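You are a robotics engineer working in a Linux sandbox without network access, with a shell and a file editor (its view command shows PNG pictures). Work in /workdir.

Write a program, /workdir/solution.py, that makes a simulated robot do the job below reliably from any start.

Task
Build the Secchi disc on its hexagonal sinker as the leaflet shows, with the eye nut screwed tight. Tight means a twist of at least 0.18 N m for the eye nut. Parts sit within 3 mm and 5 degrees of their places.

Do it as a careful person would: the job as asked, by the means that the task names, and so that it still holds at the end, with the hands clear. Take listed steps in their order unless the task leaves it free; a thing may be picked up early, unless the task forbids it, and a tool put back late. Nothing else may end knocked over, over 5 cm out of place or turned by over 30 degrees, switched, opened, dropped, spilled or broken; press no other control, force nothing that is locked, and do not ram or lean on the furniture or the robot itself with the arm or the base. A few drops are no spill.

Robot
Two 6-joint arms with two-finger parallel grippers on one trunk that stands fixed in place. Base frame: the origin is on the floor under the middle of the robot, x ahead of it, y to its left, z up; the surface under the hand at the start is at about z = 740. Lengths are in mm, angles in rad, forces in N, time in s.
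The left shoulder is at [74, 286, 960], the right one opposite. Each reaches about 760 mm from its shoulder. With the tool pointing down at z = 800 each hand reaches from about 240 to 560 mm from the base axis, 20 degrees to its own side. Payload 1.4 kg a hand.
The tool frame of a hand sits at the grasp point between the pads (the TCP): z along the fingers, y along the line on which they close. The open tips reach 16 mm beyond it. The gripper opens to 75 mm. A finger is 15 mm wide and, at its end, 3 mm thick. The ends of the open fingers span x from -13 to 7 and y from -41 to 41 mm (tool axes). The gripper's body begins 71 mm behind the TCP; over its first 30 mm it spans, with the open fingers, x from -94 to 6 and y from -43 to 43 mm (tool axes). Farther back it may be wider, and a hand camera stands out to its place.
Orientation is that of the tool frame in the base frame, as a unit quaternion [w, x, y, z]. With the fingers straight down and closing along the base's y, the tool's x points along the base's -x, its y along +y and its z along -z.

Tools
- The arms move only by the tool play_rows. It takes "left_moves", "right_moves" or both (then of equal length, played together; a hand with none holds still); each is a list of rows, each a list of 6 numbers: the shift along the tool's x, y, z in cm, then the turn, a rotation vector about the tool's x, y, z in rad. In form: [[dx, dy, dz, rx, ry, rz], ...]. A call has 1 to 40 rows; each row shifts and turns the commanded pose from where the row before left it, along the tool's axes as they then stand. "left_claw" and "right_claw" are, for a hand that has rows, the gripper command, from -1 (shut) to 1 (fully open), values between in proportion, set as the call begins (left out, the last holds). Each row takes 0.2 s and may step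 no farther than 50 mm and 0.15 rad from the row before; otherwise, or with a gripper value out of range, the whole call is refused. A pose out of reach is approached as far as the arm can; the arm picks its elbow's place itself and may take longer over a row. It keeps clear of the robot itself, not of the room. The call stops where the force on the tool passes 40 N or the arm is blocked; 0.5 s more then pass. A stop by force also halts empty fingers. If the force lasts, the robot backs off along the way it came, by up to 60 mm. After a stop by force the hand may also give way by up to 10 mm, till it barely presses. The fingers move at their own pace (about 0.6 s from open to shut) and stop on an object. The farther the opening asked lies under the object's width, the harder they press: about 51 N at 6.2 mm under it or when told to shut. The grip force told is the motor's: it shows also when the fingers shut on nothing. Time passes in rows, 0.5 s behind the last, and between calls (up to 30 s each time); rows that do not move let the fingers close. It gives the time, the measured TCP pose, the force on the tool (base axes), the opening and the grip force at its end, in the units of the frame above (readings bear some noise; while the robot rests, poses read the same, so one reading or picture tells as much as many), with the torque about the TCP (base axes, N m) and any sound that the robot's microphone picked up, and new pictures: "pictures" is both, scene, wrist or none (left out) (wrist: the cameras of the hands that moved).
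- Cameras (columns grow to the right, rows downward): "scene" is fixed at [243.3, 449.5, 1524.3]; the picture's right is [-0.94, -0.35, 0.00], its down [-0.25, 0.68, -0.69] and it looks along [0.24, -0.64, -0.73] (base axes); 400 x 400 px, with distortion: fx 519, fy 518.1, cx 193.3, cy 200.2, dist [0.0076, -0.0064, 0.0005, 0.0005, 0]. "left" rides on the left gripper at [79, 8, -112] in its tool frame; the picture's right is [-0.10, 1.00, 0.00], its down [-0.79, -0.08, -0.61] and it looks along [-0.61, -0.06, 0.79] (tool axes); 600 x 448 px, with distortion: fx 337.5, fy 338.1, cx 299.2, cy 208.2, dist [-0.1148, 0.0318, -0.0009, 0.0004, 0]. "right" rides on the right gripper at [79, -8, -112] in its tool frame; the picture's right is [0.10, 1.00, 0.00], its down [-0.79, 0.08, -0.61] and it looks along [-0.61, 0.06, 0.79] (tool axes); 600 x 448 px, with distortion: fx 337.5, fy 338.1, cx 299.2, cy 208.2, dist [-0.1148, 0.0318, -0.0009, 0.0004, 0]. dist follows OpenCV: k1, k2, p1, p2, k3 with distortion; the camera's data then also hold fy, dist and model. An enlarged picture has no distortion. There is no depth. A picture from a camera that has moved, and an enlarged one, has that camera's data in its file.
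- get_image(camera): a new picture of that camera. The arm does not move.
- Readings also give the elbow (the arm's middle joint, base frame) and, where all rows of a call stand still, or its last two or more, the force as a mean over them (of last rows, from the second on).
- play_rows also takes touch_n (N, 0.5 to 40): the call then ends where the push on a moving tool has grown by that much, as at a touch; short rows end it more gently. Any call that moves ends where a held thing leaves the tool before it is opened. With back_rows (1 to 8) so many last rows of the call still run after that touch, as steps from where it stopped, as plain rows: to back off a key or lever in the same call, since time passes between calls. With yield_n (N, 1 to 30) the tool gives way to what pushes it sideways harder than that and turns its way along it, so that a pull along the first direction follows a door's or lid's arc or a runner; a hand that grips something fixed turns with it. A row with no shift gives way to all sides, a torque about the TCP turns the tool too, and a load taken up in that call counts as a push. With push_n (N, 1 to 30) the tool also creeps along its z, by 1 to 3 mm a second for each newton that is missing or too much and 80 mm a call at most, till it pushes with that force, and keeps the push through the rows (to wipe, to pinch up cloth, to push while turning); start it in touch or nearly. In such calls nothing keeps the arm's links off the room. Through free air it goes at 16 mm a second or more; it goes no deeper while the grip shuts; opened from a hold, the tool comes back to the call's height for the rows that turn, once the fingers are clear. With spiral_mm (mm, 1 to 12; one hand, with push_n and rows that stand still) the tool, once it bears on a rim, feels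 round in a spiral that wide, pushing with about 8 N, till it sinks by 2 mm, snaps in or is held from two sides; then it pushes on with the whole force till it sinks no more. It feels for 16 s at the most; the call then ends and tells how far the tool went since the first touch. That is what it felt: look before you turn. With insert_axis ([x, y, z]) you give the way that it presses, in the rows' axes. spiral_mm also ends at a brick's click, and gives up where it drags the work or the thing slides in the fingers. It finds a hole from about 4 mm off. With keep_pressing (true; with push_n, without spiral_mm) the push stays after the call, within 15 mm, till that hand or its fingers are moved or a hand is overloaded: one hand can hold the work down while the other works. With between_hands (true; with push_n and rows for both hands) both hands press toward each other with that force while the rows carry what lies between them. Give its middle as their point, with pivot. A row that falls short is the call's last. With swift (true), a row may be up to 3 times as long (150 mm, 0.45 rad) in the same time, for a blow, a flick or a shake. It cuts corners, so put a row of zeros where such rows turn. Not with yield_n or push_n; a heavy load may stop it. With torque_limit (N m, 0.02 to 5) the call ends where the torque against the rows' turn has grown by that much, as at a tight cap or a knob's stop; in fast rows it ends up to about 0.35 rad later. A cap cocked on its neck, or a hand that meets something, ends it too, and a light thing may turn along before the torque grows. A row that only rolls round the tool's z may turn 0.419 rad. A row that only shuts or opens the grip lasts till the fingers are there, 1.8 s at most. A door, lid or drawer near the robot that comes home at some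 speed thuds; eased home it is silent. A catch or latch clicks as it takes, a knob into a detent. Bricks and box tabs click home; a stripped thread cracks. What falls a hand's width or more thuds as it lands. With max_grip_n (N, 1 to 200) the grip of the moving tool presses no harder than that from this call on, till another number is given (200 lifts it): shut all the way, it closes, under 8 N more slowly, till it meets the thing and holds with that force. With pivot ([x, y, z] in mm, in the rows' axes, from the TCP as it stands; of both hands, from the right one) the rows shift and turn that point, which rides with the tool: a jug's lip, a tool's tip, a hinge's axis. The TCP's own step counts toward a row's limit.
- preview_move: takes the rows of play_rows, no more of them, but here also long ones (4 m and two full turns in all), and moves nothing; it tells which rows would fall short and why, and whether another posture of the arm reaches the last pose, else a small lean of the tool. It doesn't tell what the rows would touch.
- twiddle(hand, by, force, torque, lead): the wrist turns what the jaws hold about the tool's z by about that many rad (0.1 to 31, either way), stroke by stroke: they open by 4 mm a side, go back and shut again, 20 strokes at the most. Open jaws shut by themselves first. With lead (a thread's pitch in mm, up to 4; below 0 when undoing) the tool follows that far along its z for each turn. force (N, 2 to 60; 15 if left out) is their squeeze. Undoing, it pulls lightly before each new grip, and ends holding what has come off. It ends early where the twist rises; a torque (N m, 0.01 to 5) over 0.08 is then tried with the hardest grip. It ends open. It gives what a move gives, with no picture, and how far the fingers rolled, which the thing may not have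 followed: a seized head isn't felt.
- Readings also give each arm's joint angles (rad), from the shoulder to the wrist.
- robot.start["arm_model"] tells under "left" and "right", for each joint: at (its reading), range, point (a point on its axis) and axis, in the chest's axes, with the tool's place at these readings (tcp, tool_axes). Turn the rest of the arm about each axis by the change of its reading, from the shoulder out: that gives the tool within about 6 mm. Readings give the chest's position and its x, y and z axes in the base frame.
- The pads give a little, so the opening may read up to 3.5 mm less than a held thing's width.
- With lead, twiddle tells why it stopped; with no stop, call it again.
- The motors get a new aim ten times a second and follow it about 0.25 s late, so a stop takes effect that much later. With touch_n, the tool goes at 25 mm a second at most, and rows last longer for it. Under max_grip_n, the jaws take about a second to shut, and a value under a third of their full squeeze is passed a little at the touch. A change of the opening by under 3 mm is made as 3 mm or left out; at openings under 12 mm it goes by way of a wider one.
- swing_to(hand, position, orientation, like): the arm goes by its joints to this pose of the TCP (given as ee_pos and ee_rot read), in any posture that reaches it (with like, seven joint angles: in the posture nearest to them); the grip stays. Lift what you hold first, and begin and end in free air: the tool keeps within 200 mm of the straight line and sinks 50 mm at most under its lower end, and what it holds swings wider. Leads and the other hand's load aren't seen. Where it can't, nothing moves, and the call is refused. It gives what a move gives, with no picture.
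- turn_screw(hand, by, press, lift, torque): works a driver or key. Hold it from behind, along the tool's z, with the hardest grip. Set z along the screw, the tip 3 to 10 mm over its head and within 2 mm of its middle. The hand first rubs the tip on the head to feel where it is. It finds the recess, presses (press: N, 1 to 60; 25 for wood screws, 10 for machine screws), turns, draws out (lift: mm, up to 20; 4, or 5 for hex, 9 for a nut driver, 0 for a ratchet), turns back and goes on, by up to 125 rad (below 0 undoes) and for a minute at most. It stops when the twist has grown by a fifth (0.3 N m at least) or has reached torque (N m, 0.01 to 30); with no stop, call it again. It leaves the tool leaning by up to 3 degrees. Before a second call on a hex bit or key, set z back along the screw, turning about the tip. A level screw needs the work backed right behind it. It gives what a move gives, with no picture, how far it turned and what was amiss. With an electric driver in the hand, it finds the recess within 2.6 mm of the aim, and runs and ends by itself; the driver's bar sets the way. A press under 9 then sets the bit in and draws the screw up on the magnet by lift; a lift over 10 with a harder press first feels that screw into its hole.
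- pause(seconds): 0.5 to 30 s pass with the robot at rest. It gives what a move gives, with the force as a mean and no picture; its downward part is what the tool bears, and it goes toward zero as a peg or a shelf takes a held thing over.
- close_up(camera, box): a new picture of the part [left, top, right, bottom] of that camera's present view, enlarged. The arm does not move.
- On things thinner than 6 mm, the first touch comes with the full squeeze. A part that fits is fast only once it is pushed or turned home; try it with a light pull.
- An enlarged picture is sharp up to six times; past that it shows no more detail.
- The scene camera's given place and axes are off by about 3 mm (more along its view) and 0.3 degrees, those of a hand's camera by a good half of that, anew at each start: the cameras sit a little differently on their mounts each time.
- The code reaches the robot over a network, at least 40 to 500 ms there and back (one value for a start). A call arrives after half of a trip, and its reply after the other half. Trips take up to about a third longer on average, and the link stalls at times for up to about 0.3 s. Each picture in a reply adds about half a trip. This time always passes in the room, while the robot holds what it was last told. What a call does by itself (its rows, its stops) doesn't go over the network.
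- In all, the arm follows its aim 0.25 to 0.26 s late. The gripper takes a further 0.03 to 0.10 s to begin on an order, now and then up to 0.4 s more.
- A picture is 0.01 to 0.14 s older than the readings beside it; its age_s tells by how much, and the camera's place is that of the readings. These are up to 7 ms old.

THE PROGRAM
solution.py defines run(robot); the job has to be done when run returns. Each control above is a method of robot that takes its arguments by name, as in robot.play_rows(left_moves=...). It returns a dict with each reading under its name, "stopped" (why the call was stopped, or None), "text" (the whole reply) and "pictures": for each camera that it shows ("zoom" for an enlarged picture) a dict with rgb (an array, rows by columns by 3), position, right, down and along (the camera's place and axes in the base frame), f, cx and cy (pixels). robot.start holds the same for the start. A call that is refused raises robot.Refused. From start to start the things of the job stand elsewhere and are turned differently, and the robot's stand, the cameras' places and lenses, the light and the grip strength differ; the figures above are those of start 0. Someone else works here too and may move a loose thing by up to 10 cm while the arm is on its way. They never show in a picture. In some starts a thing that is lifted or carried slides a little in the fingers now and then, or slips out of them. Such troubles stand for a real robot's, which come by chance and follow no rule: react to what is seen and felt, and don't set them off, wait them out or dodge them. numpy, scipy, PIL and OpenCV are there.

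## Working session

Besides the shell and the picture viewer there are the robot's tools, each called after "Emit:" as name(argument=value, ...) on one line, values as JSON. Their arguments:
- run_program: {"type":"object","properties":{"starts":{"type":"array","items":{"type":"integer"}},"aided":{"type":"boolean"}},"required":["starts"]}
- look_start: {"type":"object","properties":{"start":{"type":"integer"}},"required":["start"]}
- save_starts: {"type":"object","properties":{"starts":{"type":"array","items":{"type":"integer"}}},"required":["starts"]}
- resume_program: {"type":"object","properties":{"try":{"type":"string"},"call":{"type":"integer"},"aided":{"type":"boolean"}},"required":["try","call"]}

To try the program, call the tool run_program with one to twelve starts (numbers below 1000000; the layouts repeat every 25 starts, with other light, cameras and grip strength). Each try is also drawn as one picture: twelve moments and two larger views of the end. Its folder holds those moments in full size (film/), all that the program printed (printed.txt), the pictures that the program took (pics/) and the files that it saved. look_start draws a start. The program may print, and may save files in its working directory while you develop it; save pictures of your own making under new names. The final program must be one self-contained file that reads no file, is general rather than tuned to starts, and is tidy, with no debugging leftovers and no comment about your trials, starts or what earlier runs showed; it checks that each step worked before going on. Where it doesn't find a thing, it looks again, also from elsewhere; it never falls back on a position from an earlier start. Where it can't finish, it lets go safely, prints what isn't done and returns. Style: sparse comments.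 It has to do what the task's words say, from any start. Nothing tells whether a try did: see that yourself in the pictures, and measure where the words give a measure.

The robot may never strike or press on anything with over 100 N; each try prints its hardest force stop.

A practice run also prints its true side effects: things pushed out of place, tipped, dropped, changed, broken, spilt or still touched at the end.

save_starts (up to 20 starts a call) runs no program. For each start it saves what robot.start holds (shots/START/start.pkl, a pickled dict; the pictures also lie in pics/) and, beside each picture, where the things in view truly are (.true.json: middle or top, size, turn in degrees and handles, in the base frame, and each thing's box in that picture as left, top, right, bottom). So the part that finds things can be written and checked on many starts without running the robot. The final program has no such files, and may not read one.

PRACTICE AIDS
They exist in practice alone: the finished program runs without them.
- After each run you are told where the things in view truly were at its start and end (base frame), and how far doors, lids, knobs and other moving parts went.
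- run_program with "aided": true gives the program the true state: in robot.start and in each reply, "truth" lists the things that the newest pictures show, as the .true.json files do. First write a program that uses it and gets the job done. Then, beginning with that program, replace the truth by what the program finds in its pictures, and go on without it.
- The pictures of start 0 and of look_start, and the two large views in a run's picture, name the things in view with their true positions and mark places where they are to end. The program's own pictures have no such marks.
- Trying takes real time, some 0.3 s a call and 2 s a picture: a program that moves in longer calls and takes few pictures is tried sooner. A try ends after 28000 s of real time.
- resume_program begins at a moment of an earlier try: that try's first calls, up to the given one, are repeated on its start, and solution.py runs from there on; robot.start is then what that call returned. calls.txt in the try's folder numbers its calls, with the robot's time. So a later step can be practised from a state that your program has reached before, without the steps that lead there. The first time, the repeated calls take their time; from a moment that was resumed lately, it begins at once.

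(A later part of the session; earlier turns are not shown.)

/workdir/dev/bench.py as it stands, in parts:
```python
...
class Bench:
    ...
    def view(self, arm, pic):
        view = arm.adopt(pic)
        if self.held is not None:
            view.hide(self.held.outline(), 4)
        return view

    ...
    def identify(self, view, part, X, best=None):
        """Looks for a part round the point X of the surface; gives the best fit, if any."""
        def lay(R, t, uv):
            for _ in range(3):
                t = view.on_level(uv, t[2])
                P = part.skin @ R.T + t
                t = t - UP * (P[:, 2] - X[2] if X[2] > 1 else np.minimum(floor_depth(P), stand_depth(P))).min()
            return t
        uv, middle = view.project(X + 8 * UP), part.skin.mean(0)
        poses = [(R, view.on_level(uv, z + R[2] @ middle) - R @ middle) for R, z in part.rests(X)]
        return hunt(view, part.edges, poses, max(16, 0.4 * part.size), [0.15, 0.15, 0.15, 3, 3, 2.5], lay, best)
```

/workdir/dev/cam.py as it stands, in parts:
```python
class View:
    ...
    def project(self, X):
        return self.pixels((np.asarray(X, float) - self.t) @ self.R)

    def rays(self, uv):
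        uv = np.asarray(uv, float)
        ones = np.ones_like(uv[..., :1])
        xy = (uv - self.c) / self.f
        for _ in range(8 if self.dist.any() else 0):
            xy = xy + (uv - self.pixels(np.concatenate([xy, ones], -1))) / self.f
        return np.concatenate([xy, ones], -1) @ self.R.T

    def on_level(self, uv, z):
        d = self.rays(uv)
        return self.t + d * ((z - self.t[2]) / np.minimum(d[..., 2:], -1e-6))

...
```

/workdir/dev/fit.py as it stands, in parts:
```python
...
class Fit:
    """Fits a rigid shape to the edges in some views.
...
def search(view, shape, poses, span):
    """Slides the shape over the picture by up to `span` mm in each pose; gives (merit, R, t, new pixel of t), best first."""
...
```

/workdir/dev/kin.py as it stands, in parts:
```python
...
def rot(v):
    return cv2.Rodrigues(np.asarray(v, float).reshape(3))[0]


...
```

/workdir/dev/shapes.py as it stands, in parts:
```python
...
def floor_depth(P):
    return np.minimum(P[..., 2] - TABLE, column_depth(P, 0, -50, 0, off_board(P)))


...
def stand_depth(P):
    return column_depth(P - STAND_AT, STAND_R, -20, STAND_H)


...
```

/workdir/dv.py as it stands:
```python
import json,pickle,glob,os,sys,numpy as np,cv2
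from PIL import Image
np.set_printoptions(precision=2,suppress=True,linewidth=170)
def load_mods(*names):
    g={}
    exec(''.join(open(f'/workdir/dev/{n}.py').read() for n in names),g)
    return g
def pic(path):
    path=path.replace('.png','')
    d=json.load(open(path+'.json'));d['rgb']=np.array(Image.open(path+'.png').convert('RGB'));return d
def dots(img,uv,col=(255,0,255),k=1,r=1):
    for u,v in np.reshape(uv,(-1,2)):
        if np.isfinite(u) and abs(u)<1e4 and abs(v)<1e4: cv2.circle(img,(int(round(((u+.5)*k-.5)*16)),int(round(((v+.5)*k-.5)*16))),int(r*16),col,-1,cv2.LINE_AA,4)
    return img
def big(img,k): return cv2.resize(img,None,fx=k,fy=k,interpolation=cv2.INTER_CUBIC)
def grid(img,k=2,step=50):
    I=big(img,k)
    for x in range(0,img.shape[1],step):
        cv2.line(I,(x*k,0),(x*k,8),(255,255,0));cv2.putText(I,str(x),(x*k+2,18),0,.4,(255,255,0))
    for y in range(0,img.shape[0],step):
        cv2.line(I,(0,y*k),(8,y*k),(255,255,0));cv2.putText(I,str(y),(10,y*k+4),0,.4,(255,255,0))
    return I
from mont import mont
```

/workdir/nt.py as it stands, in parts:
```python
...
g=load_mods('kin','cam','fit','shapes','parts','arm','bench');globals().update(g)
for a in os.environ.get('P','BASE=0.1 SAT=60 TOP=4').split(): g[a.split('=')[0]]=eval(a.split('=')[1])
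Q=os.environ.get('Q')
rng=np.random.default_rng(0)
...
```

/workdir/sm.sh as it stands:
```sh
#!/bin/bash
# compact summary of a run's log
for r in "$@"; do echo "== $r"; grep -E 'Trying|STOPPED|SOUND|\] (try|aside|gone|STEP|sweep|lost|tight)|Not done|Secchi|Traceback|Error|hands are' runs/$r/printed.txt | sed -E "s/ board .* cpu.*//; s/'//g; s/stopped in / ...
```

```bash
cd /workdir; cat lay.py; python3 lay.py; diff old/dev3/fit.py dev/fit.py | head -80
```

```text
from dv import *
def truths(s):
    T={}
    for f in glob.glob(f'/workdir/shots/{s%25}/pics/*.true.json'):
        d=json.load(open(f));d=d['things'] if isinstance(d,dict) else d
        for t in d: T[(t['name'],tuple(t['centre']))]=t
    T=list(T.values());S=np.array([t for t in T if 'quartered' in t['name']][0]['centre'])-[0,210,26]
    return T,S
if __name__=='__main__':
    for s in range(25):
        T,S=truths(s)
        print(s,S[:2],' '.join('%s%s%s'%(t['name'].split()[-1][:3],(t['centre']-S).astype(int).tolist(),'t%d'%t['tilt'] if t['tilt'] not in (0,104) else '') for t in T if t['name'].split()[-1] in('cushion','collar','nut')).replace(', ',','))
0 [ 492. -120.] cus[-59,76,4] cus[-39,-98,4] col[12,-249,-4] nut[-41,-162,9]
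1 [492. -20.] cus[-27,-177,4] cus[-52,85,4] col[-96,-176,4] nut[-8,-59,9]
2 [492. -70.] cus[23,-126,4] cus[-49,-88,4] col[-99,-246,-4] nut[-43,-238,1]
3 [492.  30.] cus[-71,-57,4] cus[-88,-132,4] col[62,-247,-4] nut[-11,-58,9]
4 [492. -20.] cus[7,-169,4] cus[-103,-150,4] col[32,-224,1]t21 nut[-84,-217,5]t117
5 [542.  30.] cus[4,81,4] cus[-64,-81,4] col[-15,-224,1]t21 nut[86,-253,1]
6 [ 542. -120.] cus[16,-248,-4] cus[-52,83,4] col[-109,-60,3]t29 nut[12,76,9]
7 [492. -20.] cus[23,-132,4] cus[-108,-153,3]t28 col[1,86,4] nut[-81,-233,4]t114
8 [ 492. -120.] cus[86,-236,-4] cus[-1,60,4] col[22,-208,4] nut[-68,-220,4]t89
9 [542.  30.] cus[59,-223,2]t20 cus[-60,-68,4] col[-6,84,4] nut[-88,-115,9]
10 [492. -70.] cus[-61,-97,4] cus[16,-200,4] col[-61,71,4] nut[-79,-248,1]
11 [492.  30.] cus[-5,-122,4] cus[-71,-94,4] col[5,-228,1]t18 nut[89,-236,1]
12 [492.  80.] cus[71,-223,1]t20 cus[-47,-249,-4] col[-95,-157,4] nut[-55,-64,9]
13 [ 492. -120.] cus[38,-250,-4] cus[-96,-196,4] col[-9,72,4] nut[-3,-190,9]
14 [492. -20.] cus[-12,-76,4] cus[-81,-169,4] col[-42,-250,-4] nut[28,-253,1]
15 [492. -70.] cus[-28,-91,4] cus[-85,-54,4] col[-5,-188,4] nut[-78,-236,1]
16 [492. -20.] cus[-52,92,4] cus[-65,-60,4] col[-102,-199,4] nut[-3,-127,9]
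17 [492. -70.] cus[-10,69,4] cus[-108,126,3]t26 col[52,-240,-4] nut[-104,-220,4]t89
18 [542. -70.] cus[-109,-59,2]t24 cus[-58,63,4] col[-47,-63,4] nut[-121,-200,1]t101
19 [492.  30.] cus[76,-246,-4] cus[-11,-91,4] col[-5,-224,1]t20 nut[-96,-228,2]t98
20 [542.  30.] cus[-21,-242,-4] cus[-43,88,4] col[-113,-195,2]t22 nut[-23,-162,9]
21 [492. -70.] cus[24,-118,4] cus[-108,117,3]t25 col[-43,56,4] nut[-75,-57,9]
22 [492.  80.] cus[-40,-108,4] cus[-1,66,4] col[17,-213,4] nut[-102,-122,4]t89
23 [592. -20.] cus[-57,-187,4] cus[-83,-245,-4] col[-102,-124,4] nut[-78,-54,9]
24 [492. -20.] cus[-62,-71,4] cus[-11,-238,-4] col[-56,-129,4] nut[10,-129,9]
60a61,66
> def lengths(view, E):
>     """How much of each edge's length is left when the camera sees it aslant."""
>     sight = E[:, :3] - view.t
>     return np.linalg.norm(np.cross(E[:, 3:6], sight), axis=1) / np.linalg.norm(sight, axis=1)
> 
> 
95c101,102
<     `reaches` are the search distances in mm. `support` is the share of the model that lies on edges.
---
>     `reaches` are the search distances in mm. `support` is the share of the model that lies on edges, and `evidence`
>     the length that does, less the length that doesn't.
110c117
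<             r, J, weight, spread, fine = (np.concatenate(k) for k in zip(*found))
---
>             r, J, weight, spread, fine, length = (np.concatenate(k) for k in zip(*found))
117,119c124,126
<             self.cov, self.count = np.linalg.inv(H), len(r)
<             self.support = float(np.mean(weight * (np.abs(r + J @ dx) < fine)))
<         self.R, self.t = rot(self.x[:3]) @ R, t + self.x[3:]
---
>             self.cov, self.count = np.linalg.inv(H), length.sum()
>             self.support = float(length @ (weight * (np.abs(r + J @ dx) < fine)) / self.count)
>         self.R, self.t, self.evidence = rot(self.x[:3]) @ R, t + self.x[3:], (2 * self.support - 1) * self.count
134c141
<         return ((uv - seen) * normal).sum(1), J, weight, max(0.6, pixels / 4) * ones, max(0.9, 0.35 * scale) * ones
---
>         return ((uv - seen) * normal).sum(1), J, weight, max(0.6, pixels / 4) * ones, max(0.9, 0.35 * scale) * ones, lengths(view, E)
142c149
<     field = (np.square(gx + 1j * gy).sum(2) / ((gx * gx + gy * gy).sum(2) + 60))
---
>     field = (np.square(gx + 1j * gy).sum(2) / ((gx * gx + gy * gy).sum(2) + SAT))
154,155c161,162
<             seen = sample(field, (uv + 0.5) * k - 0.5 + shifts[:, None])
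<             merit = (seen[..., 0] @ across.real + seen[..., 1] @ across.imag) / (len(E) + 10)
---
>             seen, length = sample(field, (uv + 0.5) * k - 0.5 + shifts[:, None]), lengths(view, E)
>             merit = (seen[..., 0] * across.real + seen[..., 1] * across.imag - BASE) @ length
157a165,182
> 
> 
> def hunt(view, shape, poses, span, cov, place=None, best=None):
>     """Fits the shape from the likeliest poses, then from turns of the best fit for as long as that helps.
> 
>     `place` gives the point on a pixel's ray at which a pose starts; without it, the pose keeps its distance.
>     """
>     for again in range(4):
>         known = best
>         for _, R, t, uv in search(view, shape, poses, span)[:TOP]:
>             t = place(R, t, uv) if place else view.t + view.rays(uv) * ((t - view.t) @ view.R[:, 2])
>             fit = Fit([view], shape, R, t, cov, (3, 2, 1.5, 1, 0.7, 0.5))
>             if best is None or fit.evidence > best.evidence + 3:
>                 best = fit
>         if best is None or not 0.3 < best.support < 0.85 or (again and best is known):
>             break
>         poses, span = [(rot(v) @ best.R, best.t) for v in 0.2 * np.mgrid[-1:2, -1:2, -2:3].reshape(3, -1).T], 7
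>     return best
```

```bash
cd /workdir; sed -i 's/ + SAT))/ + 40))/; s/(seen\[..., 0\] \* across.real + seen\[..., 1\] \* across.imag - BASE) @ length/(seen[..., 0] * across.real + seen[..., 1] * across.imag) @ length/; s/\[:TOP\]/[:6]/' dev/fit.py; grep -n "BASE\|SAT\|TOP\b" dev/*.py | grep -v BOARD_TOP; sed -i 's/^for a in os.environ.get(.P.*$//' nt.py; python3 nt.py 019_start126 019_start130 019_start131 019_start133 019_start137 019_start148; N=60 ./sm.sh 019_start126 019_start133
```

```text
019_start126 505 0.55 95.27149345518204 [-12.05   4.65   0.83] -67 -7 104 0.4s BAD
019_start126 580 0.75 116.01792319970775 [-0.48  1.72 -0.49] -4 1 104 0.4s 
019_start130 317 0.56 106.55314599208086 [-7.84  1.75 -0.22] -64 -2 104 0.3s BAD
019_start131 467 0.75 122.09552722277294 [-0.4   0.49  0.24] 0 -1 104 0.2s 
019_start133 404 0.57 109.86863191990066 [-3.19 10.98  6.12] -1 -3 89 0.4s BAD
019_start133 457 0.53 111.58475511951394 [-3.15 11.02  5.77] -2 -3 89 0.5s BAD
019_start137 305 0.69 78.06674474803387 [-1.19 -1.08  1.65] 3 1 0 0.2s 
019_start148 360 0.66 66.24788052068757 [-1.86  0.42  1.17] -0 5 0 0.3s BAD
None 67 bad 5 weak 3 0.25s
== 019_start126
[17] STEP []
[68] try [0. 0.] [-0.02 0.15] [ 0.34 0.19 86.29]
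[81] try [-1.69 -1.07] [-1.13 -1.49] [-2.21 0.02 77.79]
[96] STEP [cushion]
[128] aside eye nut [-163.18 46.54 -0.24] [-0.69 0.69 -0.24] [1.75 1.47 0.61] ERR [-0.7 -0.9 0.3] yaw -132.0 tilt 103
[133] STEP [cushion]
[167] STOPPED row 2 (left hand): the held thing left the tool
Trying again: the disc slipped out
[170] STEP [cushion]
[218] STOPPED row 2 (left hand): the held thing left the tool
Trying again: the disc slipped out
[221] STEP [cushion]
[252] STOPPED row 6 (left hand): the held thing left the tool
Trying again: the left hand was stopped on its way
[255] STEP [cushion]
[322] try [0. 0.] [-0.45 0.63] [-0.1 0.73 79.32]
[336] STEP [cushion, disc]
[389] try [0. 0.] [-0.14 0.56] [-0.43 -0.53 86.69]
[408] try [1.68 1.08] [1.78 0.81] [ 1.62 1.26 88. ]
[421] try [-2.1 -1.35] [-2.01 -0.6 ] [-1.88 -1.47 78.08]
[433] STEP [cushion, disc, cushion]
[476] try [0. 0.] [-0.05 0.13] [ 0.13 -0.03 77.3 ]
[486] STEP [4]
[517] aside eye nut [-192.42 41.08 30.12] [-0.2 -0.14 0.97] [-2.37 -3.86 4.83] ERR [-1.2 -2. 4.8] yaw -43.0 tilt 40
[521] gone eye nut ERR [34.6 30.4 23.5] yaw -43.0 tilt 104
[523] STEP [4]
[560] aside eye nut [-189.82 -29.34 -1.04] [-0.7 0.67 -0.24] [ 0.17 0.65 -0.24] ERR [-1.3 0.3 -0.5] yaw -135.0 tilt 104
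[564] STEP [4]
Trying again: there is no free place for the eye nut
[585] STEP [4]
Trying again: there is no free place for the eye nut
[586] STEP [4]
Trying again: there is no free place for the eye nut
[587] STEP [4]
Trying again: there is no free place for the eye nut
[588] STEP [4]
Trying again: there is no free place for the eye nut
[589] STEP [4]
Trying again: there is no free place for the eye nut
[590] STEP [4]
Trying again: there is no free place for the eye nut
[591] STEP [4]
Trying again: there is no free place for the eye nut
[592] STEP [4]
Trying again: there is no free place for the eye nut
[593] STEP [4]
Trying again: there is no free place for the eye nut
[594] STEP [4]
Trying again: there is no free place for the eye nut
[595] STEP [4]
Trying again: there is no free place for the eye nut
[596] STEP [4]
Trying again: there is no free place for the eye nut
[597] STEP [4]
Trying again: there is no free place for the eye nut
[603] STEP [4]
Trying again: there is no free place for the eye nut
[609] STEP [4]
Trying again: there is no free place for the eye nut
[615] STEP [4]
== 019_start133
[19] STEP []
[88] try [0. 0.] [0.07 0.23] [ 0.83 0.7 86.09]
[116] try [-1.39 -0.57] [-2.32 -0.67] [-1.76 1.65 78.39]
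[131] STEP [cushion]
[174] try [0. 0.] [ 0.37 -0.15] [-0.18 0.55 80.26]
[188] STEP [cushion, disc]
[221] try [0. 0.] [-0.25 -0.25] [ 1.21 -1.29 80.05]
[233] STEP [cushion, disc, cushion]
[275] try [0. 0.] [0.54 0.83] [ 0.98 0.16 78.96]
[285] STEP [4]
Trying again: there is no way to take the eye nut
[286] STEP [4]
Trying again: there is no way to take the eye nut
[313] STEP [4]
Trying again: there is no way to take the collar
[319] STEP [cushion, disc, cushion]
[331] STEP [4]
Trying again: there is no way to take the eye nut
[335] STEP [4]
Trying again: there is no way to take the eye nut
[365] STEP [4]
Trying again: there is no way to take the collar
[371] STEP [cushion, disc, cushion]
[383] STEP [4]
Trying again: there is no way to take the eye nut
[405] STEP [4]
Trying again: there is no way to take the eye nut
[418] STEP [4]
Trying again: there is no way to take the collar
[423] STEP [cushion, disc, cushion]
[427] STEP [4]
Trying again: there is no way to take the eye nut
[458] STEP [4]
Trying again: there is no way to take the eye nut
[472] STEP [4]
Trying again: there is no way to take the collar
[478] STEP [cushion, disc, cushion]
[490] STEP [4]
Trying again: there is no way to take the eye nut
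[503] STEP [4]
Trying again: there is no way to take the eye nut
[529] STEP [4]
Trying again: there is no way to take the collar
[535] STEP [cushion, disc, cushion]
[539] STEP [4]
Trying again: there is no way to take the eye nut
[552] STEP [4]
Trying again: there is no way to take the eye nut
[565] STEP [4]
Trying again: there is no way to take the collar
[571] STEP [cushion, disc, cushion]
[583] STEP [4]
Trying again: there is no way to take the eye nut
[587] STEP [4]
Trying again: there is no way to take the eye nut
[591] STEP [4]
[618] aside collar [ -40.07 -154.26 4.3 ] [-0. -0. 1.] [-0.12 0.71 -0.22] ERR [ 1.9 1.7 -0.7] yaw -33.0 tilt 1
[622] STEP [cushion, disc, cushion]
[648] aside cushion [-165.46 -5.06 -4.62] [ 0. -0. 1.] [-0.43 -0.07 -0.62] ERR [-1.5 2.9 -0.6] yaw -63.0 tilt 0
[652] STEP [cushion, disc]
```

View /workdir/m.png

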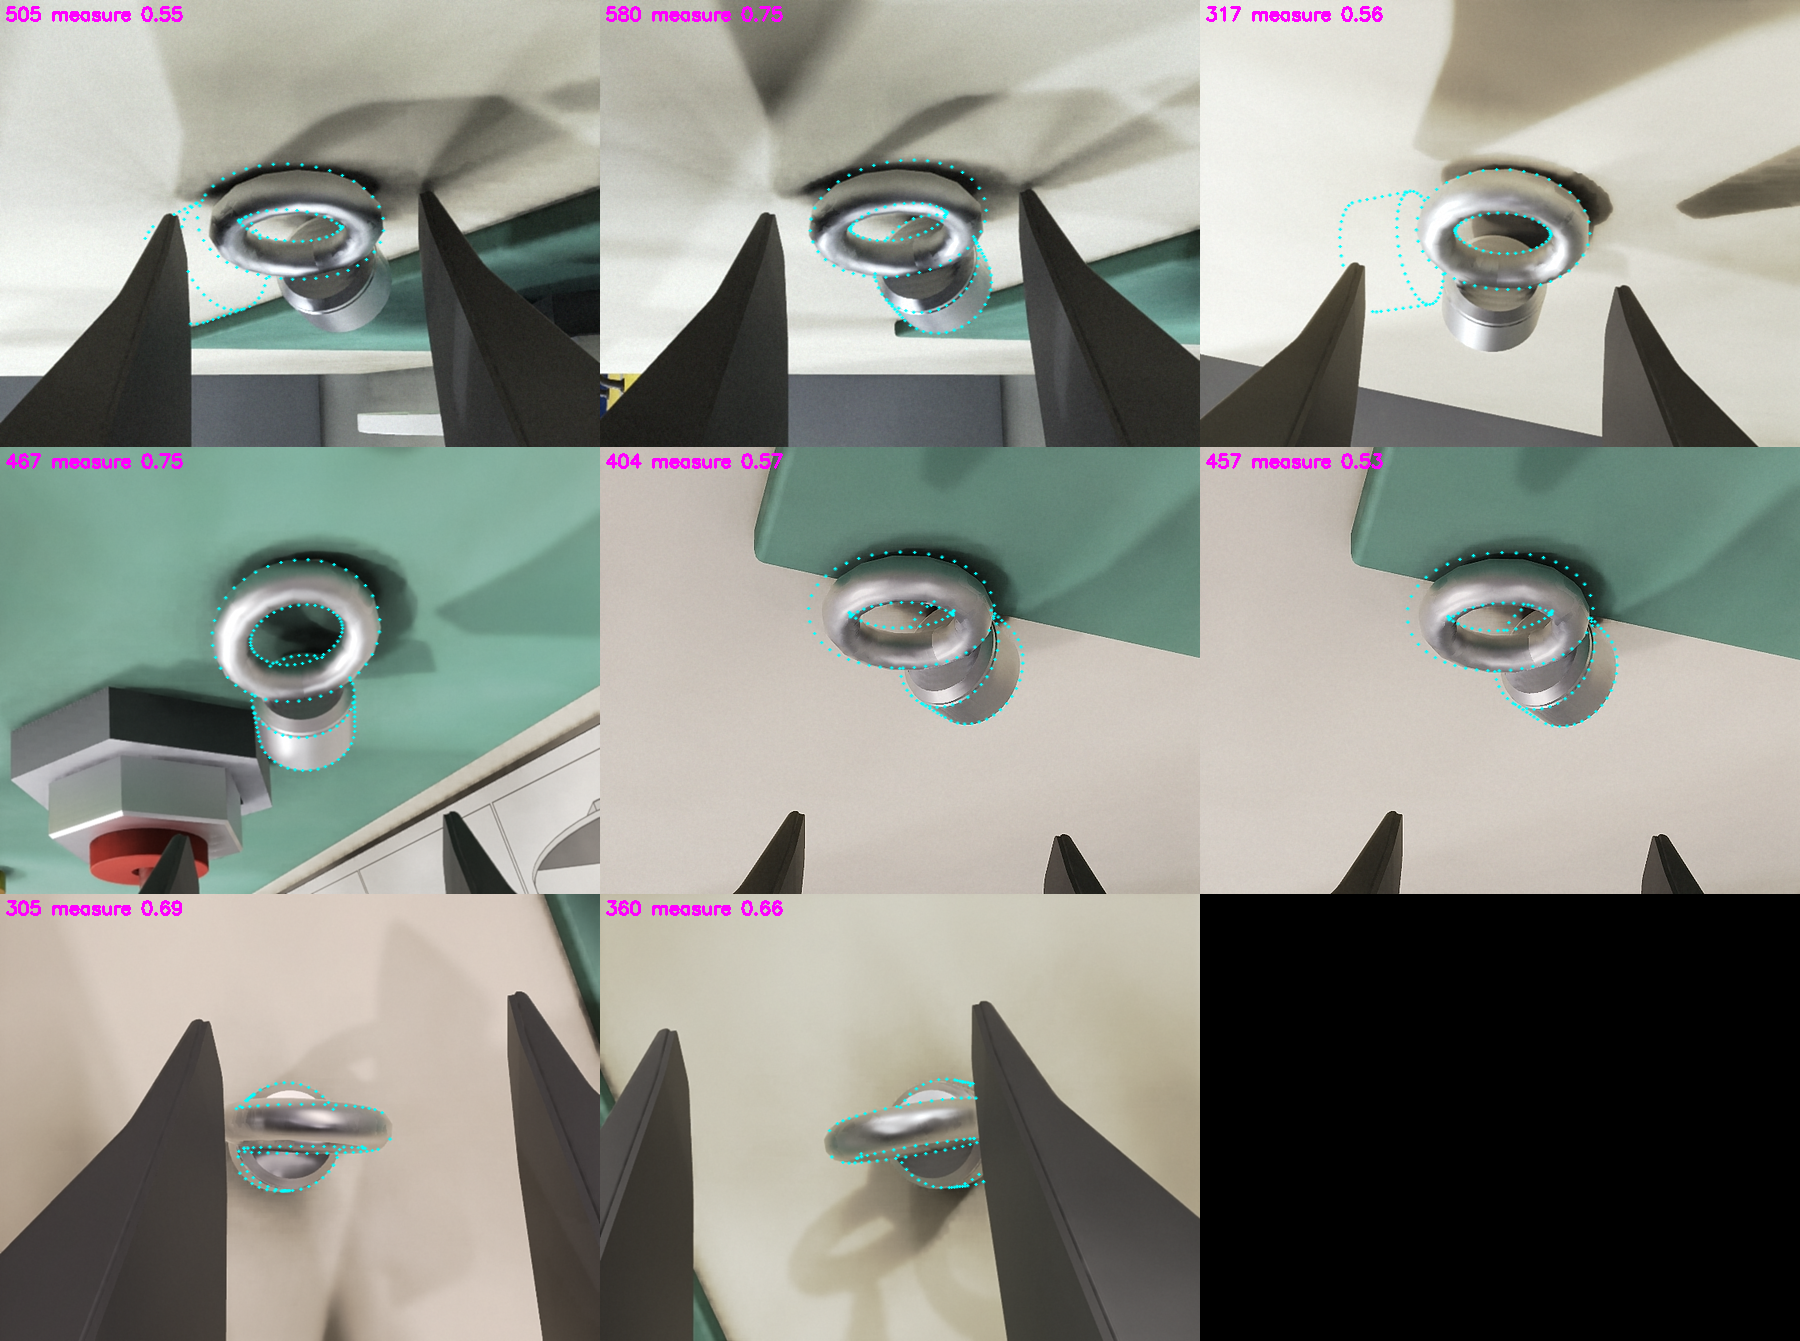

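```bash
cd /workdir; awk '/^\[48[6-9]\]|^\[49[0-9]\]|^\[5[0-8][0-9]\]/' runs/019_start126/printed.txt | grep -v '\] cal' | cut -c1-210 | head -70
```

```text
[486] measure collar 0.84 98 [-0.37 -0.29 71.02] [-0.01 -0.01  1.  ] 12.4 ERR [-0.4 -0.3  1. ] yaw 34.0 tilt 0
[486] STEP ['cushion', 'disc', 'cushion', 'collar'] board [491.0, 30.0, 757.0] -90.0 cpu 46
[486] grasp eye nut left 27.8 [-165.59   53.52    9.37] -0.26 0.75 49.5
[486] travel right [-242.65 -412.76  231.46] 76.7 1
[488] travel left [-165.59   53.52   54.37] 30.4 1
[491] measure eye nut 0.85 143 [-161.66   47.19   -0.28] [-0.74  0.63 -0.23] -132.3 ERR [ 0.1 -0.9  0.2] yaw -132.0 tilt 104
[491] grasp eye nut left 29.1 [-164.83   53.2     9.69] -0.25 0.75 49.5
[494] measure eye nut 0.84 143 [-161.67   47.31   -0.28] [-0.74  0.63 -0.24] -132.1 ERR [ 0.1 -0.8  0.2] yaw -132.0 tilt 104
[494] miss [  0.52  -0.57 -14.04] [-0.3 -0.4  1.1]
[497] down [-162.19   46.95   -3.87] [ 1.41 -0.96  0.09] [1.1 0.4 1.1] 0.1 49.8
[498] down [-162.14   47.1    -4.88] [ 1.53 -0.81 -0.42] [-2.9  3.7  5. ] 0.7 49.8
[499] down [-162.34   46.98   -4.73] [ 1.39 -0.85 -1.98] [-4.   3.1  3.6] 2.2 49.8
[500] down [-162.23   46.85   -4.51] [ 0.84 -1.12 -3.82] [-2.1  2.   4. ] 4.1 49.8
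[501] down [-162.08   46.99   -4.71] [ 0.98 -0.77 -5.52] [-4.1  3.5  6.7] 5.8 49.8
[502] down [-162.19   47.01   -5.03] [ 1.11 -0.53 -7.38] [-2.2  2.7  9.8] 7.6 49.8
[503] down [-161.93   47.03   -5.16] [ 1.05 -0.32 -9.64] [-4.7  4.1 10. ] 9.9 49.6
[504] down [-161.81   47.08   -5.42] [  0.75  -0.62 -12.09] [-6.9  7.5 16.1] 12.5 49.6
[505] measure eye nut 0.82 143 [-161.23   46.67   -1.08] [-0.74  0.63 -0.24] -132.1 ERR [ 0.6 -1.4 -0.5] yaw -132.0 tilt 104
[505] miss [ 0.39  0.05 -1.08] [-6.9  7.5 16.1]
[506] gap 33.6 32.4 [ 7.42 -4.23  0.52] [-0.4  2.4  6.9]
[509] held eye nut 0.56 105 [ 3.17 -2.79  4.41] [ 0.61 -0.28 -0.74] 33.6 [-158.53   45.     48.23] ERR [-6.8  1.6  3.6] yaw -132.0 tilt 103
[509] travel left [-187.92   50.38   57.08] 14.4 1
[513] down [-192.96   40.55   27.97] [-2.62 -2.81 -0.93] [ 0.6  1.2 -0.1] 2.3 33.3
[514] down [-196.74   40.44   22.41] [-0.76 -2.25 -0.34] [-1.   1.4  2.1] 1.8 33.3
[515] down [-196.29   41.06   21.95] [-1.24 -2.72 -4.82] [-2.4  0.1  3.3] 6.3 33.3
[516] down [-197.25   38.81   21.53] [-0.6  -0.69 -8.98] [-3.6  0.2  4.3] 10.7 33.0
[517] down [-198.75   37.15   20.39] [  0.8    0.91 -11.97] [-2.3  1.6  5.1] 14.1 33.0
[517] aside eye nut [-192.42   41.08   30.12] [-0.2  -0.14  0.97] [-2.37 -3.86  4.83] ERR [-1.2 -2.   4.8] yaw -43.0 tilt 40
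[521] gone eye nut ERR [34.6 30.4 23.5] yaw -43.0 tilt 104
[522] spot eye nut [-223.76   19.08   -8.  ] (0.81, array([-226.36,    9.84,   -1.48]), array([-0.65, -0.72, -0.24]))
[523] measure eye nut 0.89 146 [-226.39    9.88   -1.41] [-0.65 -0.72 -0.25] -43.7 ERR [-1.2 -0.4 -0.8] yaw -43.0 tilt 104
[523] STEP ['cushion', 'disc', 'cushion', 'collar'] board [491.0, 30.0, 757.0] -90.0 cpu 48
[523] grasp eye nut right 5.1 [-217.8    12.6     9.72] 1.48 0.5 63.75
[523] travel left [-243.28  451.92  232.78] 56.5 1
[525] travel right [-217.8    12.6    54.72] 23.6 1
[528] measure eye nut 0.89 147 [-226.11   10.19   -0.8 ] [-0.66 -0.71 -0.24] -44.1 ERR [-0.8 -0.2 -0.2] yaw -43.0 tilt 104
[528] grasp eye nut right 7.8 [-217.48   12.78   10.12] 1.47 0.5 63.75
[533] measure eye nut 0.91 148 [-225.89   10.22   -0.72] [-0.64 -0.73 -0.23] -42.9 ERR [-0.7 -0.1 -0.2] yaw -43.0 tilt 104
[533] miss [ -0.2    1.01 -14.3 ] [ 0.5  0.4 -1.1]
[544] down [-218.46   14.83   -3.3 ] [-5.63 -1.74 -0.41] [ 0.4 -0.3  0. ] 2.4 63.8
[545] down [-217.78   15.32   -3.89] [-6.68 -2.38 -2.21] [-1.9 -3.1  1.2] 4.2 63.8
[546] down [-217.8    16.11   -4.56] [-7.29 -3.61 -3.49] [4.6 1.5 0. ] 5.5 63.8
[547] down [-219.11   14.39   -8.22] [-6.49 -3.11 -1.96] [-0.8 -1.4  1.8] 4.0 63.8
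[548] measure eye nut 0.93 120 [-226.35   10.57   -1.18] [-0.67 -0.7  -0.25] -44.7 ERR [-1.   0.1 -0.6] yaw -43.0 tilt 104
[548] miss [ 0.55 -0.04  1.23] [-0.8 -1.4  1.8]
[549] gap 49.6 26.3 [ 0.16 -0.61 -1.22] [-1.7 -1.8  2.3]
[552] held eye nut 0.85 108 [ 0.43  8.52 11.07] [0.12 0.97 0.2 ] 49.3 [-225.37   10.27   45.47] ERR [-0.1  1.   0. ] yaw -43.0 tilt 104
[552] travel right [-187.46  -39.4    39.22] 27.3 1
[557] down [-185.14  -38.4    -0.19] [-4.48  0.05  0.84] [ 0.2 -0.5  0.9] 0.0 49.3
[558] down [-186.09  -37.27   -5.83] [-3.81 -0.73  1.47] [ 0.3 -0.2  0.8] 0.0 49.3
[559] down [-185.73  -37.22   -5.93] [-4.21 -0.81  0.27] [-0.2  0.1  1.4] 1.2 49.3
[560] down [-185.45  -37.17   -7.93] [-4.27 -1.37  0.81] [ 0.1 -0.1  0.9] 0.7 49.6
[560] aside eye nut [-189.82  -29.34   -1.04] [-0.7   0.67 -0.24] [ 0.17  0.65 -0.24] ERR [-1.3  0.3 -0.5] yaw -135.0 tilt 104
[564] measure eye nut 0.86 148 [-188.58  -29.99   -0.89] [-0.7   0.68 -0.24] -135.5 ERR [-0.1 -0.4 -0.3] yaw -135.0 tilt 104
[564] STEP ['cushion', 'disc', 'cushion', 'collar'] board [491.0, 30.0, 757.0] -90.0 cpu 49
[564] grasp eye nut left 27.6 [-191.6   -23.91    9.1 ] -0.13 0.75 49.5
[564] travel right [-242.92 -413.57  232.03] 28.4 1
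[565] travel left [-191.6   -23.91   54.1 ] 23.7 1
[568] measure eye nut 0.83 143 [-188.51  -30.56   -0.46] [-0.7   0.67 -0.23] -135.4 ERR [ 0.1 -0.9  0. ] yaw -135.0 tilt 104
[568] grasp eye nut left 28.4 [-191.29  -24.36    9.85] -0.13 0.75 49.5
[571] measure eye nut 0.83 143 [-188.88  -30.31   -0.08] [-0.7   0.67 -0.23] -135.2 ERR [-0.3 -0.7  0.4] yaw -135.0 tilt 104
[571] miss [ -0.57  -0.61 -16.26] [-1.3  1.1  3.6]
[574] down [-190.27  -29.21   -4.21] [ 0.83 -2.61 -1.83] [-2.4  1.8  3.5] 0.0 50.1
[575] down [-190.35  -29.43   -4.42] [ 0.82 -3.43 -2.97] [-2.8  3.2  5.5] 1.1 50.1
[576] down [-190.45  -29.49   -4.39] [ 1.53 -3.87 -4.49] [-1.3  3.5  5.6] 2.6 50.1
[577] down [-190.28  -29.28   -4.68] [ 2.7  -4.05 -5.9 ] [-6.1  7.5  9.1] 4.0 50.1
[578] down [-189.79  -28.97   -4.75] [ 3.09 -4.76 -7.72] [-5.2  5.5 11.1] 5.8 49.8
[579] down [-189.95  -29.43   -5.08] [ 3.89 -4.82 -9.57] [-8.1 11.2 17.2] 7.7 49.8
[580] measure eye nut 0.84 142 [-188.39  -30.05   -0.71] [-0.7   0.67 -0.23] -135.3 ERR [ 0.2 -0.4 -0.2] yaw -135.0 tilt 104
[580] miss [ 1.01  0.82 -0.97] [-8.1 11.2 17.2]
```

```bash
cd /workdir; ls runs/019_start148 | head -20; for r in 126 130 148 131 137 133; do echo == $r; grep -E '(measure|held) disc' runs/019_start$r/printed.txt | sed -E 's/ +/ /g' | cut -c1-170 | tail -4; done; tail -5 runs/019_start148/printed.txt | cut -c1-200
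```

```text
calls.txt
ck.pkl
film
film.png
keep.pkl
pics
printed.txt
solution.py
== 126
[312] held disc 0.87 134 [ 2.72 -0.11 12.28] [-0.59 -0. -0.8 ] 26.9 [ 1.76 -1.28 138.05] ERR [0.8 0.7 1.1] yaw -90.0 tilt 1
[316] held disc 0.83 133 [ 3.08 0.13 11.99] [-0.59 -0. -0.8 ] 26.9 [ -0.46 0.6 104.07] ERR [-0.5 0.6 1.1] yaw -90.0 tilt 0
[322] held disc 0.87 132 [ 3.04 0.12 11.83] [-0.59 -0. -0.81] 26.9 [-0.13 0.7 92.32] ERR [-0.1 0.7 0.3] yaw -90.0 tilt 0
[336] measure disc 0.8 173 [-0.5 0.42 51.67] [0. 0. 1.] -0.1 ERR [-0.5 0.4 0.7] yaw -90.0 tilt 0
== 130
[144] held disc 0.84 130 [ 1.38 -0.38 12.81] [-0.59 -0. -0.81] 27.0 [ 0.36 1.15 103.45] ERR [0.4 0.2 1.4] yaw -90.0 tilt 0
[149] held disc 0.83 127 [ 1.05 -0.11 12.95] [-0.59 -0. -0.81] 27.0 [ 0.83 0.47 103.37] ERR [-0.2 0.5 1.4] yaw -90.0 tilt 0
[156] held disc 0.85 128 [ 1.03 -0.26 12.56] [-0.59 -0. -0.81] 26.8 [-0.57 -0.43 92.41] ERR [ 0.4 -0.4 1.4] yaw -90.0 tilt 0
[170] measure disc 0.79 175 [-0.93 0.74 52.41] [0. 0. 1.] 0.1 ERR [-0.9 0.7 1.4] yaw -90.0 tilt 0
== 148
[211] held disc 0.86 135 [ 3.37 -0.13 11.74] [-0.68 -0. -0.73] 26.9 [ -0.95 0.07 100.21] ERR [0. 0.1 1.2] yaw -90.0 tilt 0
[214] held disc 0.86 135 [ 4.01 -0.1 12.23] [-0.69 -0. -0.73] 26.9 [ -0.17 -0.04 103.51] ERR [-0.2 1. 1.5] yaw -90.0 tilt 0
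[220] held disc 0.83 135 [ 3.22 -0.6 11.74] [-0.68 -0. -0.73] 26.9 [-0.4 -0.25 94.31] ERR [-0.4 -0.3 1.3] yaw -90.0 tilt 0
[234] measure disc 0.85 175 [-0.82 1.02 51.99] [-0. 0. 1.] -0.3 ERR [-0.8 0. 1. ] yaw -90.0 tilt 0
== 131
[538] held disc 0.85 121 [ 1.49 -0.58 13.21] [-0.48 0. -0.88] 26.9 [ -0.8 0.8 102.6] ERR [-0.8 0.8 0.6] yaw -89.0 tilt 0
[547] held disc 0.84 121 [ 1.65 -0.27 13.26] [-0.47 0. -0.88] 26.9 [ -0. 0.52 103.44] ERR [-1. 0.5 0.4] yaw -90.0 tilt 0
[554] held disc 0.85 121 [ 1.24 -0.09 13.56] [-0.47 0. -0.88] 26.9 [ 0.23 -0.37 91.76] ERR [-0.8 0.6 0.8] yaw -90.0 tilt 0
[567] measure disc 0.92 170 [-1.32 -0.43 51.79] [-0. 0. 1.] -0.0 ERR [-1.3 0.6 0.8] yaw -90.0 tilt 0
== 137
[139] held disc 0.86 121 [ 1.32 0.57 12.6 ] [-0.48 -0. -0.88] 27.4 [ -0.54 0.99 102.32] ERR [0.4 1. 0.3] yaw -90.0 tilt 0
[150] held disc 0.92 118 [ 0.6 0.13 12.6 ] [-0.48 -0. -0.88] 27.4 [ 0.13 -0.33 103.75] ERR [0.1 0.7 0.8] yaw -90.0 tilt 0
[158] held disc 0.89 119 [ 1.72 -0.6 12.49] [-0.48 -0. -0.88] 27.4 [-0.47 -0.6 92.04] ERR [ 0.5 -0.6 1. ] yaw -90.0 tilt 0
[171] measure disc 0.8 172 [-0.16 -0.12 51.47] [-0. 0. 1.] 0.0 ERR [-0.2 -0.1 0.5] yaw -90.0 tilt 0
== 133
[724] held disc 0.91 113 [ 1.12 -0.32 11.95] [-0.48 0. -0.88] 27.3 [ 4.45 1.64 137.88] ERR [-0.5 1.6 -0.1] yaw -90.0 tilt 1
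[729] held disc 0.89 113 [ 0.92 -0.25 12.08] [-0.48 0. -0.88] 27.3 [ -0. 0.46 103.15] ERR [1. 1.5 0.1] yaw -90.0 tilt 0
[735] held disc 0.91 112 [ 1.06 -0.3 11.59] [-0.48 0. -0.88] 27.3 [-0.56 -0.1 93.55] ERR [0.4 0.9 0.6] yaw -90.0 tilt 0
[749] measure disc 0.93 172 [-1.1 -0.14 51.52] [-0. 0. 1.] -0.3 ERR [-0.1 0.9 0.5] yaw -90.0 tilt 0
[549] travel right [-62.   -33.16 187.85] 25.0 1
[551] cal right 0 0.0 [-0.05  0.01  0.38] [ 0.39 -1.59 -0.2 ] [1.14 1.58 0.59] 0.72 351
[552] measure eye nut 0.94 144 [ -0.57  -0.47 106.7 ] [-0.02 -0.02  1.  ] 73.7 ERR [-0.4 -0.4  0.2] yaw -106.0 tilt 0
[552] travel right [-340.48 -412.47  232.21] 84.2 1
The Secchi disc is built and its eye nut is tight.
```

```bash
cd /workdir; awk '/^\[58[0-5]\]/' runs/019_start126/printed.txt | cut -c1-200; echo; awk '/^\[(16[0-9]|17[0-9]|18[0-9]|19[0-9]|20[0-9]|21[0-9])\]/' runs/019_start126/printed.txt | grep -v '\] cal\|down' | sed -E 's/ +/ /g' | cut -c1-170 | head -50
```

```text
[580] measure eye nut 0.84 142 [-188.39  -30.05   -0.71] [-0.7   0.67 -0.23] -135.3 ERR [ 0.2 -0.4 -0.2] yaw -135.0 tilt 104
[580] miss [ 1.01  0.82 -0.97] [-8.1 11.2 17.2]
[581] gap 33.3 26.9 [ 5.96 -7.99  0.54] [-3.7  4.2  5.8]
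[584] held eye nut 0.57 97 [ 3.07 -0.83 -1.35] [ 0.42 -0.3  -0.85] 33.3 [-188.78  -28.16   54.83] ERR [-5.4  4.5  7.8] yaw -134.0 tilt 103
[585] STEP ['cushion', 'disc', 'cushion', 'collar'] board [491.0, 30.0, 757.0] -90.0 cpu 51

[164] measure disc 0.87 148 [ -0.02 210.08 29.41] [ 0. -0. 1.] 0.0 ERR [-0. 0.1 0.4] yaw -90.0 tilt 0
[164] miss [-0.16 0.01 0.07] [-1.4 0.4 1.5]
[165] gap 26.9 53.8 [0.34 0.31 0.02] [-0.5 0.4 1.1]
[167] STOPPED stopped in row 2 (left hand): the held thing left the tool; the commanded pose is now the measured one
[170] STEP ['cushion'] board [492.0, 30.0, 757.0] -90.0 cpu 11
[171] travel left [-67.9 227.39 183.78] 54.7 1
[174] spot disc [ 47.21 244.12 0. ] (0.27, array([ 0.11, 214.94, 31.48]), array([0.01, 0.07, 1. ]))
[175] spot disc [-25.77 184.95 0. ] (0.47, array([ -1.04, 210.06, 32.92]), array([-0.2 , 0.02, 0.98]))
[175] travel left [-243.87 451.15 233.75] 161.5 1
[177] travel right [ -68.72 -212.39 183.78] 159.7 1
[180] spot disc [ -5.98 136.78 0. ] (0.27, array([ 12.87, 201.05, 35.41]), array([ 0.21, -0.02, 0.98]))
[181] spot disc [ 84.74 253.15 0. ] (0.17, array([ 30.89, 237.05, 12.69]), array([-0.03, 0. , 1. ]))
[181] travel right [-80.58 -74.73 183.78] 126.8 1
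[184] spot disc [-57.29 185.64 0. ] (0.2, array([ 1.3 , 210.14, 34.6 ]), array([-0.16, 0. , 0.99]))
[184] travel right [-166.9 -139.15 192.15] 130.4 1
[186] travel right [-90.39 29.53 154.94] 75.8 1
[189] spot disc [-38.29 176. 0. ] (0.31, array([ -5.05, 203.63, 34.7 ]), array([0.15, 0.02, 0.99]))
[190] spot disc [ 65.86 266.39 0. ] (0.18, array([ 20.62, 200.82, 36. ]), array([ 0.09, -0.14, 0.99]))
[190] travel right [ -89.09 -329.93 183.78] 69.5 1
[192] travel right [-192.16 44.34 183.78] 138.3 1
[195] spot disc [-42.74 183.04 0. ] (0.98, array([ -0.71, 209.47, 30.07]), array([-0., 0., 1.]))
[195] travel right [-242.96 -412.51 232.16] 151.1 1
[196] travel left [ -5.68 1. 171.46] 71.4 1
[198] travel left [ -5.68 1. 126.46] 40.1 1
[200] grasp disc left 40.9 [ -6.41 210.53 41.52] 0.06 0.63 42.0
[201] travel left [ -6.41 210.53 86.52] 19.6 1
[204] measure disc 0.89 136 [ 1.64 209.59 28.9 ] [-0. 0. 1.] -0.6 ERR [ 0.6 0.6 -0.1] yaw -90.0 tilt 0
[204] grasp disc left 40.7 [ -4.03 210.66 40.36] 0.06 0.63 42.0
[208] measure disc 0.87 143 [ 1.94 210.1 29.15] [ 0. -0. 1.] -0.4 ERR [0.9 1.1 0.2] yaw -90.0 tilt 0
[208] miss [ 0.74 0.24 -13.95] [-1.2 0.6 1.3]
[213] measure disc 0.9 148 [ 1.13 210.2 29.33] [ 0. -0. 1.] -0.5 ERR [0.1 1.2 0.3] yaw -90.0 tilt 0
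[213] miss [-1.3 -0.59 -0.22] [0.9 0.2 1.6]
[214] gap 26.9 54.5 [1.2 0.26 0.39] [-0.4 0.8 1.2]
[218] STOPPED stopped in row 2 (left hand): the held thing left the tool; the commanded pose is now the measured one
```

```bash
cd /workdir; ls runs/019_start148/pics | sed -n 1,16p; for f in $(ls runs/019_start148/pics/*.json | sed -n 12,15p); do echo $f; cat $f | tr -d ' \n' | cut -c1-420; echo; done; sed -n 1,6p runs/019_start148/calls.txt | cut -c1-200; wc -l runs/019_start148/calls.txt; ls runs/019_start148/pics/*.png | wc -l
```

```text
000_left.json
000_left.png
000_right.json
000_right.png
000_scene.json
000_scene.png
006_left.json
006_left.png
007_left.json
007_left.png
008_zoom.json
008_zoom.png
009_zoom.json
009_zoom.png
010_zoom.json
010_zoom.png
runs/019_start148/pics/019_right.json
{"position":[262.9,-213.7,1093.8],"right":[-0.2995,0.9541,0.0046],"down":[0.754,0.2337,0.6139],"along":[0.5846,0.1873,-0.7894],"f":337.5,"cx":299.2,"cy":208.2,"fy":338.1,"dist":[-0.1148,0.0318,-0.0009,0.0004,0],"model":"radial","age_s":0.049}

runs/019_start148/pics/022_right.json
{"position":[417.4,-78.1,936.1],"right":[-0.2517,0.9672,-0.0342],"down":[0.5183,0.1645,0.8392],"along":[0.8173,0.1935,-0.5426],"f":337.5,"cx":299.2,"cy":208.2,"fy":338.1,"dist":[-0.1148,0.0318,-0.0009,0.0004,0],"model":"radial","age_s":0.041}

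runs/019_start148/pics/026_right.json
{"position":[394.0,-228.9,833.3],"right":[-0.1861,0.9824,-0.0151],"down":[0.1636,0.0462,0.9854],"along":[0.9689,0.181,-0.1692],"f":337.5,"cx":299.2,"cy":208.2,"fy":338.1,"dist":[-0.1148,0.0318,-0.0009,0.0004,0],"model":"radial","age_s":0.044}

runs/019_start148/pics/027_zoom.json
{"position":[394.0,-228.9,833.3],"right":[-0.1863,0.9824,-0.0151],"down":[0.1637,0.0463,0.9854],"along":[0.9688,0.1811,-0.1694],"f":1141.0,"cx":309.7,"cy":650.4,"age_s":0.05}

1 5.2 s play_rows
2 6.9 s play_rows
3 10.9 s play_rows
4 11.1 s get_image
5 13.5 s get_image
6 13.8 s close_up
553 runs/019_start148/calls.txt
124
```

```bash
cd /workdir; python3 - <<'E'
import re
s=open('dev/fit.py').read()
old=s[s.index("    for again in range(4):\n        known = best"):]
new='''    for again in range(4):
        known, tried = best, []
        for _, R, t, uv in search(view, shape, poses, span):
            if len(tried) < 6 and (again or sum(np.trace(R.T @ other) > APART for other in tried) < SAME):
                tried.append(R)
                t = place(R, t, uv) if place else view.t + view.rays(uv) * ((t - view.t) @ view.R[:, 2])
                fit = Fit([view], shape, R, t, cov, (3, 2, 1.5, 1, 0.7, 0.5))
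                if best is None or fit.evidence > best.evidence + 3:
                    best = fit
        if best is None or not 0.3 < best.support < 0.85 or (again and best is known):
            break
        poses, span = [(rot(v) @ best.R, best.t) for v in 0.2 * np.mgrid[-1:2, -1:2, -2:3].reshape(3, -1).T], 7
    return best
'''
open('dev/fit.py','w').write(s.replace(old,new))
s=open('dev/bench.py').read()
old=s[s.index("        def lay(R, t, uv):"):s.index("        uv, middle = view.project(X + 8")]
new='''        def lay(R, t, uv):
            lifts = np.arange(-9, 14, 0.5)
            places = np.array([view.on_level(uv, t[2] + lift) for lift in lifts])
            P = part.skin @ R.T + places[:, None]
            gaps = (P[..., 2] - X[2] if X[2] > 1 else np.minimum(floor_depth(P), stand_depth(P))).min(1)
            return places[np.argmin(np.abs(gaps) + 0.1 * np.abs(lifts))]
'''
open('dev/bench.py','w').write(s.replace(old,new))
s=open('nt.py').read()
s=s.replace("Q=os.environ","for a in os.environ.get('P','').split(): g[a.split('=')[0]]=eval(a.split('=')[1])\nQ=os.environ")
open('nt.py','w').write(s)
E
R="019_start126 019_start130 019_start131 019_start133 019_start137 019_start148"
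export OMP_NUM_THREADS=1
(for p in "APART=2.9 SAME=9" "APART=2.9 SAME=1"  "APART=2.75 SAME=1"; do P="$p" python3 nt.py $R; done) > f1.txt & (for p in "APART=2.75 SAME=2" "APART=2.5 SAME=2" "APART=2.5 SAME=1"; do P="$p" python3 nt.py $R; done) > f2.txt; wait; cat f1.txt f2.txt | grep -E 'BAD|bad' | cut -c1-120
```

```text
019_start126 505 0.53 93.10628994892203 [-11.69   3.88   0.77] -72 -6 104 0.3s BAD
019_start130 317 0.56 106.56179576085873 [-7.82  1.69 -0.24] -64 -2 104 0.4s BAD
019_start133 404 0.56 107.449249707588 [-3.58 11.65  6.67] -1 -4 89 0.5s BAD
019_start148 360 0.66 65.84506044123009 [-1.89  0.43  1.22] -0 5 0 0.3s BAD
APART=2.9 SAME=9 67 bad 4 weak 2 0.27s
019_start126 505 0.53 93.10628994892203 [-11.69   3.88   0.77] -72 -6 104 0.3s BAD
019_start126 568 0.54 74.78324230660891 [-3.09  0.51 -0.34] -14 -0 104 0.2s BAD
019_start130 317 0.57 106.5551349790648 [-7.83  1.73 -0.22] -64 -2 104 0.4s BAD
019_start133 404 0.53 103.51182190737057 [-8.61  1.07 -0.19] 67 0 89 0.4s BAD
019_start133 457 0.53 103.39788280743394 [-8.62  1.02 -0.4 ] 68 0 89 0.4s BAD
019_start137 276 0.50 67.63146034581352 [13.62  2.08 -1.6 ] 30 4 104 0.2s BAD
019_start148 360 0.66 65.84506044123009 [-1.89  0.43  1.22] -0 5 0 0.3s BAD
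APART=2.9 SAME=1 67 bad 7 weak 2 0.26s
019_start126 505 0.53 93.10628994892203 [-11.69   3.88   0.77] -72 -6 104 0.4s BAD
019_start126 568 0.54 74.78324230660891 [-3.09  0.51 -0.34] -14 -0 104 0.3s BAD
019_start130 317 0.56 106.62497173039095 [-7.73  1.26 -0.42] -64 -2 104 0.4s BAD
019_start131 479 0.60 71.73873524681942 [-9.04  4.2  -0.4 ] -27 -1 104 0.3s BAD
019_start131 706 0.34 85.97946848574941 [  1.3  -37.42 -12.74] -26 90 0 0.4s BAD
019_start133 404 0.56 102.62326995318278 [-8.76  1.37 -0.1 ] 65 0 89 0.6s BAD
019_start137 276 0.50 67.63146034581352 [13.62  2.08 -1.6 ] 30 4 104 0.3s BAD
019_start148 360 0.66 65.84506044123009 [-1.89  0.43  1.22] -0 5 0 0.4s BAD
APART=2.75 SAME=1 67 bad 8 weak 3 0.30s
019_start126 505 0.53 93.10628994892203 [-11.69   3.88   0.77] -72 -6 104 0.4s BAD
019_start130 317 0.56 106.56179576085873 [-7.82  1.69 -0.24] -64 -2 104 0.4s BAD
019_start133 404 0.53 103.51182190737057 [-8.61  1.07 -0.19] 67 0 89 0.4s BAD
019_start137 276 0.41 94.0841152736778 [ 1.99  9.07 -0.8 ] -83 -7 104 0.4s BAD
019_start148 360 0.66 65.84506044123009 [-1.89  0.43  1.22] -0 5 0 0.3s BAD
APART=2.75 SAME=2 67 bad 5 weak 2 0.27s
019_start126 505 0.53 93.10628994892203 [-11.69   3.88   0.77] -72 -6 104 0.3s BAD
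019_start130 317 0.48 119.00816306948148 [-5.54 18.67 -0.37] 0 -2 104 0.3s BAD
019_start131 696 0.71 68.46812750881203 [  5.75 -49.33 -11.68] 7 116 0 0.5s BAD
019_start131 706 0.36 98.00104184732272 [  0.6  -40.03 -13.39] -32 91 0 0.4s BAD
019_start133 404 0.51 109.3415291298468 [-1.96 13.39  6.83] -8 -5 89 0.5s BAD
019_start137 276 0.50 67.63146034581352 [13.62  2.08 -1.6 ] 30 4 104 0.3s BAD
019_start148 360 0.66 65.84506044123009 [-1.89  0.43  1.22] -0 5 0 0.3s BAD
APART=2.5 SAME=2 67 bad 7 weak 2 0.26s
019_start126 505 0.55 72.26209972502289 [10.87 -7.21 -0.38] 3 -2 104 0.5s BAD
019_start126 568 0.54 74.78324230660891 [-3.09  0.51 -0.34] -14 -0 104 0.3s BAD
019_start130 317 0.55 107.41133669168642 [-6.91  0.21 -0.31] -54 -0 104 0.3s BAD
019_start130 322 0.54 68.27519729316957 [ 7.09  7.77 -0.4 ] 29 -0 104 0.3s BAD
019_start131 696 0.71 68.46812750881203 [  5.75 -49.33 -11.68] 7 116 0 0.5s BAD
019_start131 706 0.77 68.38272160863058 [  5.5  -50.86 -11.04] 7 115 0 0.5s BAD
019_start133 404 0.51 109.3415291298468 [-1.96 13.39  6.83] -8 -5 89 0.5s BAD
019_start137 276 0.50 67.63146034581352 [13.62  2.08 -1.6 ] 30 4 104 0.3s BAD
019_start148 360 0.66 65.84506044123009 [-1.89  0.43  1.22] -0 5 0 0.4s BAD
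APART=2.5 SAME=1 67 bad 9 weak 3 0.31s
```

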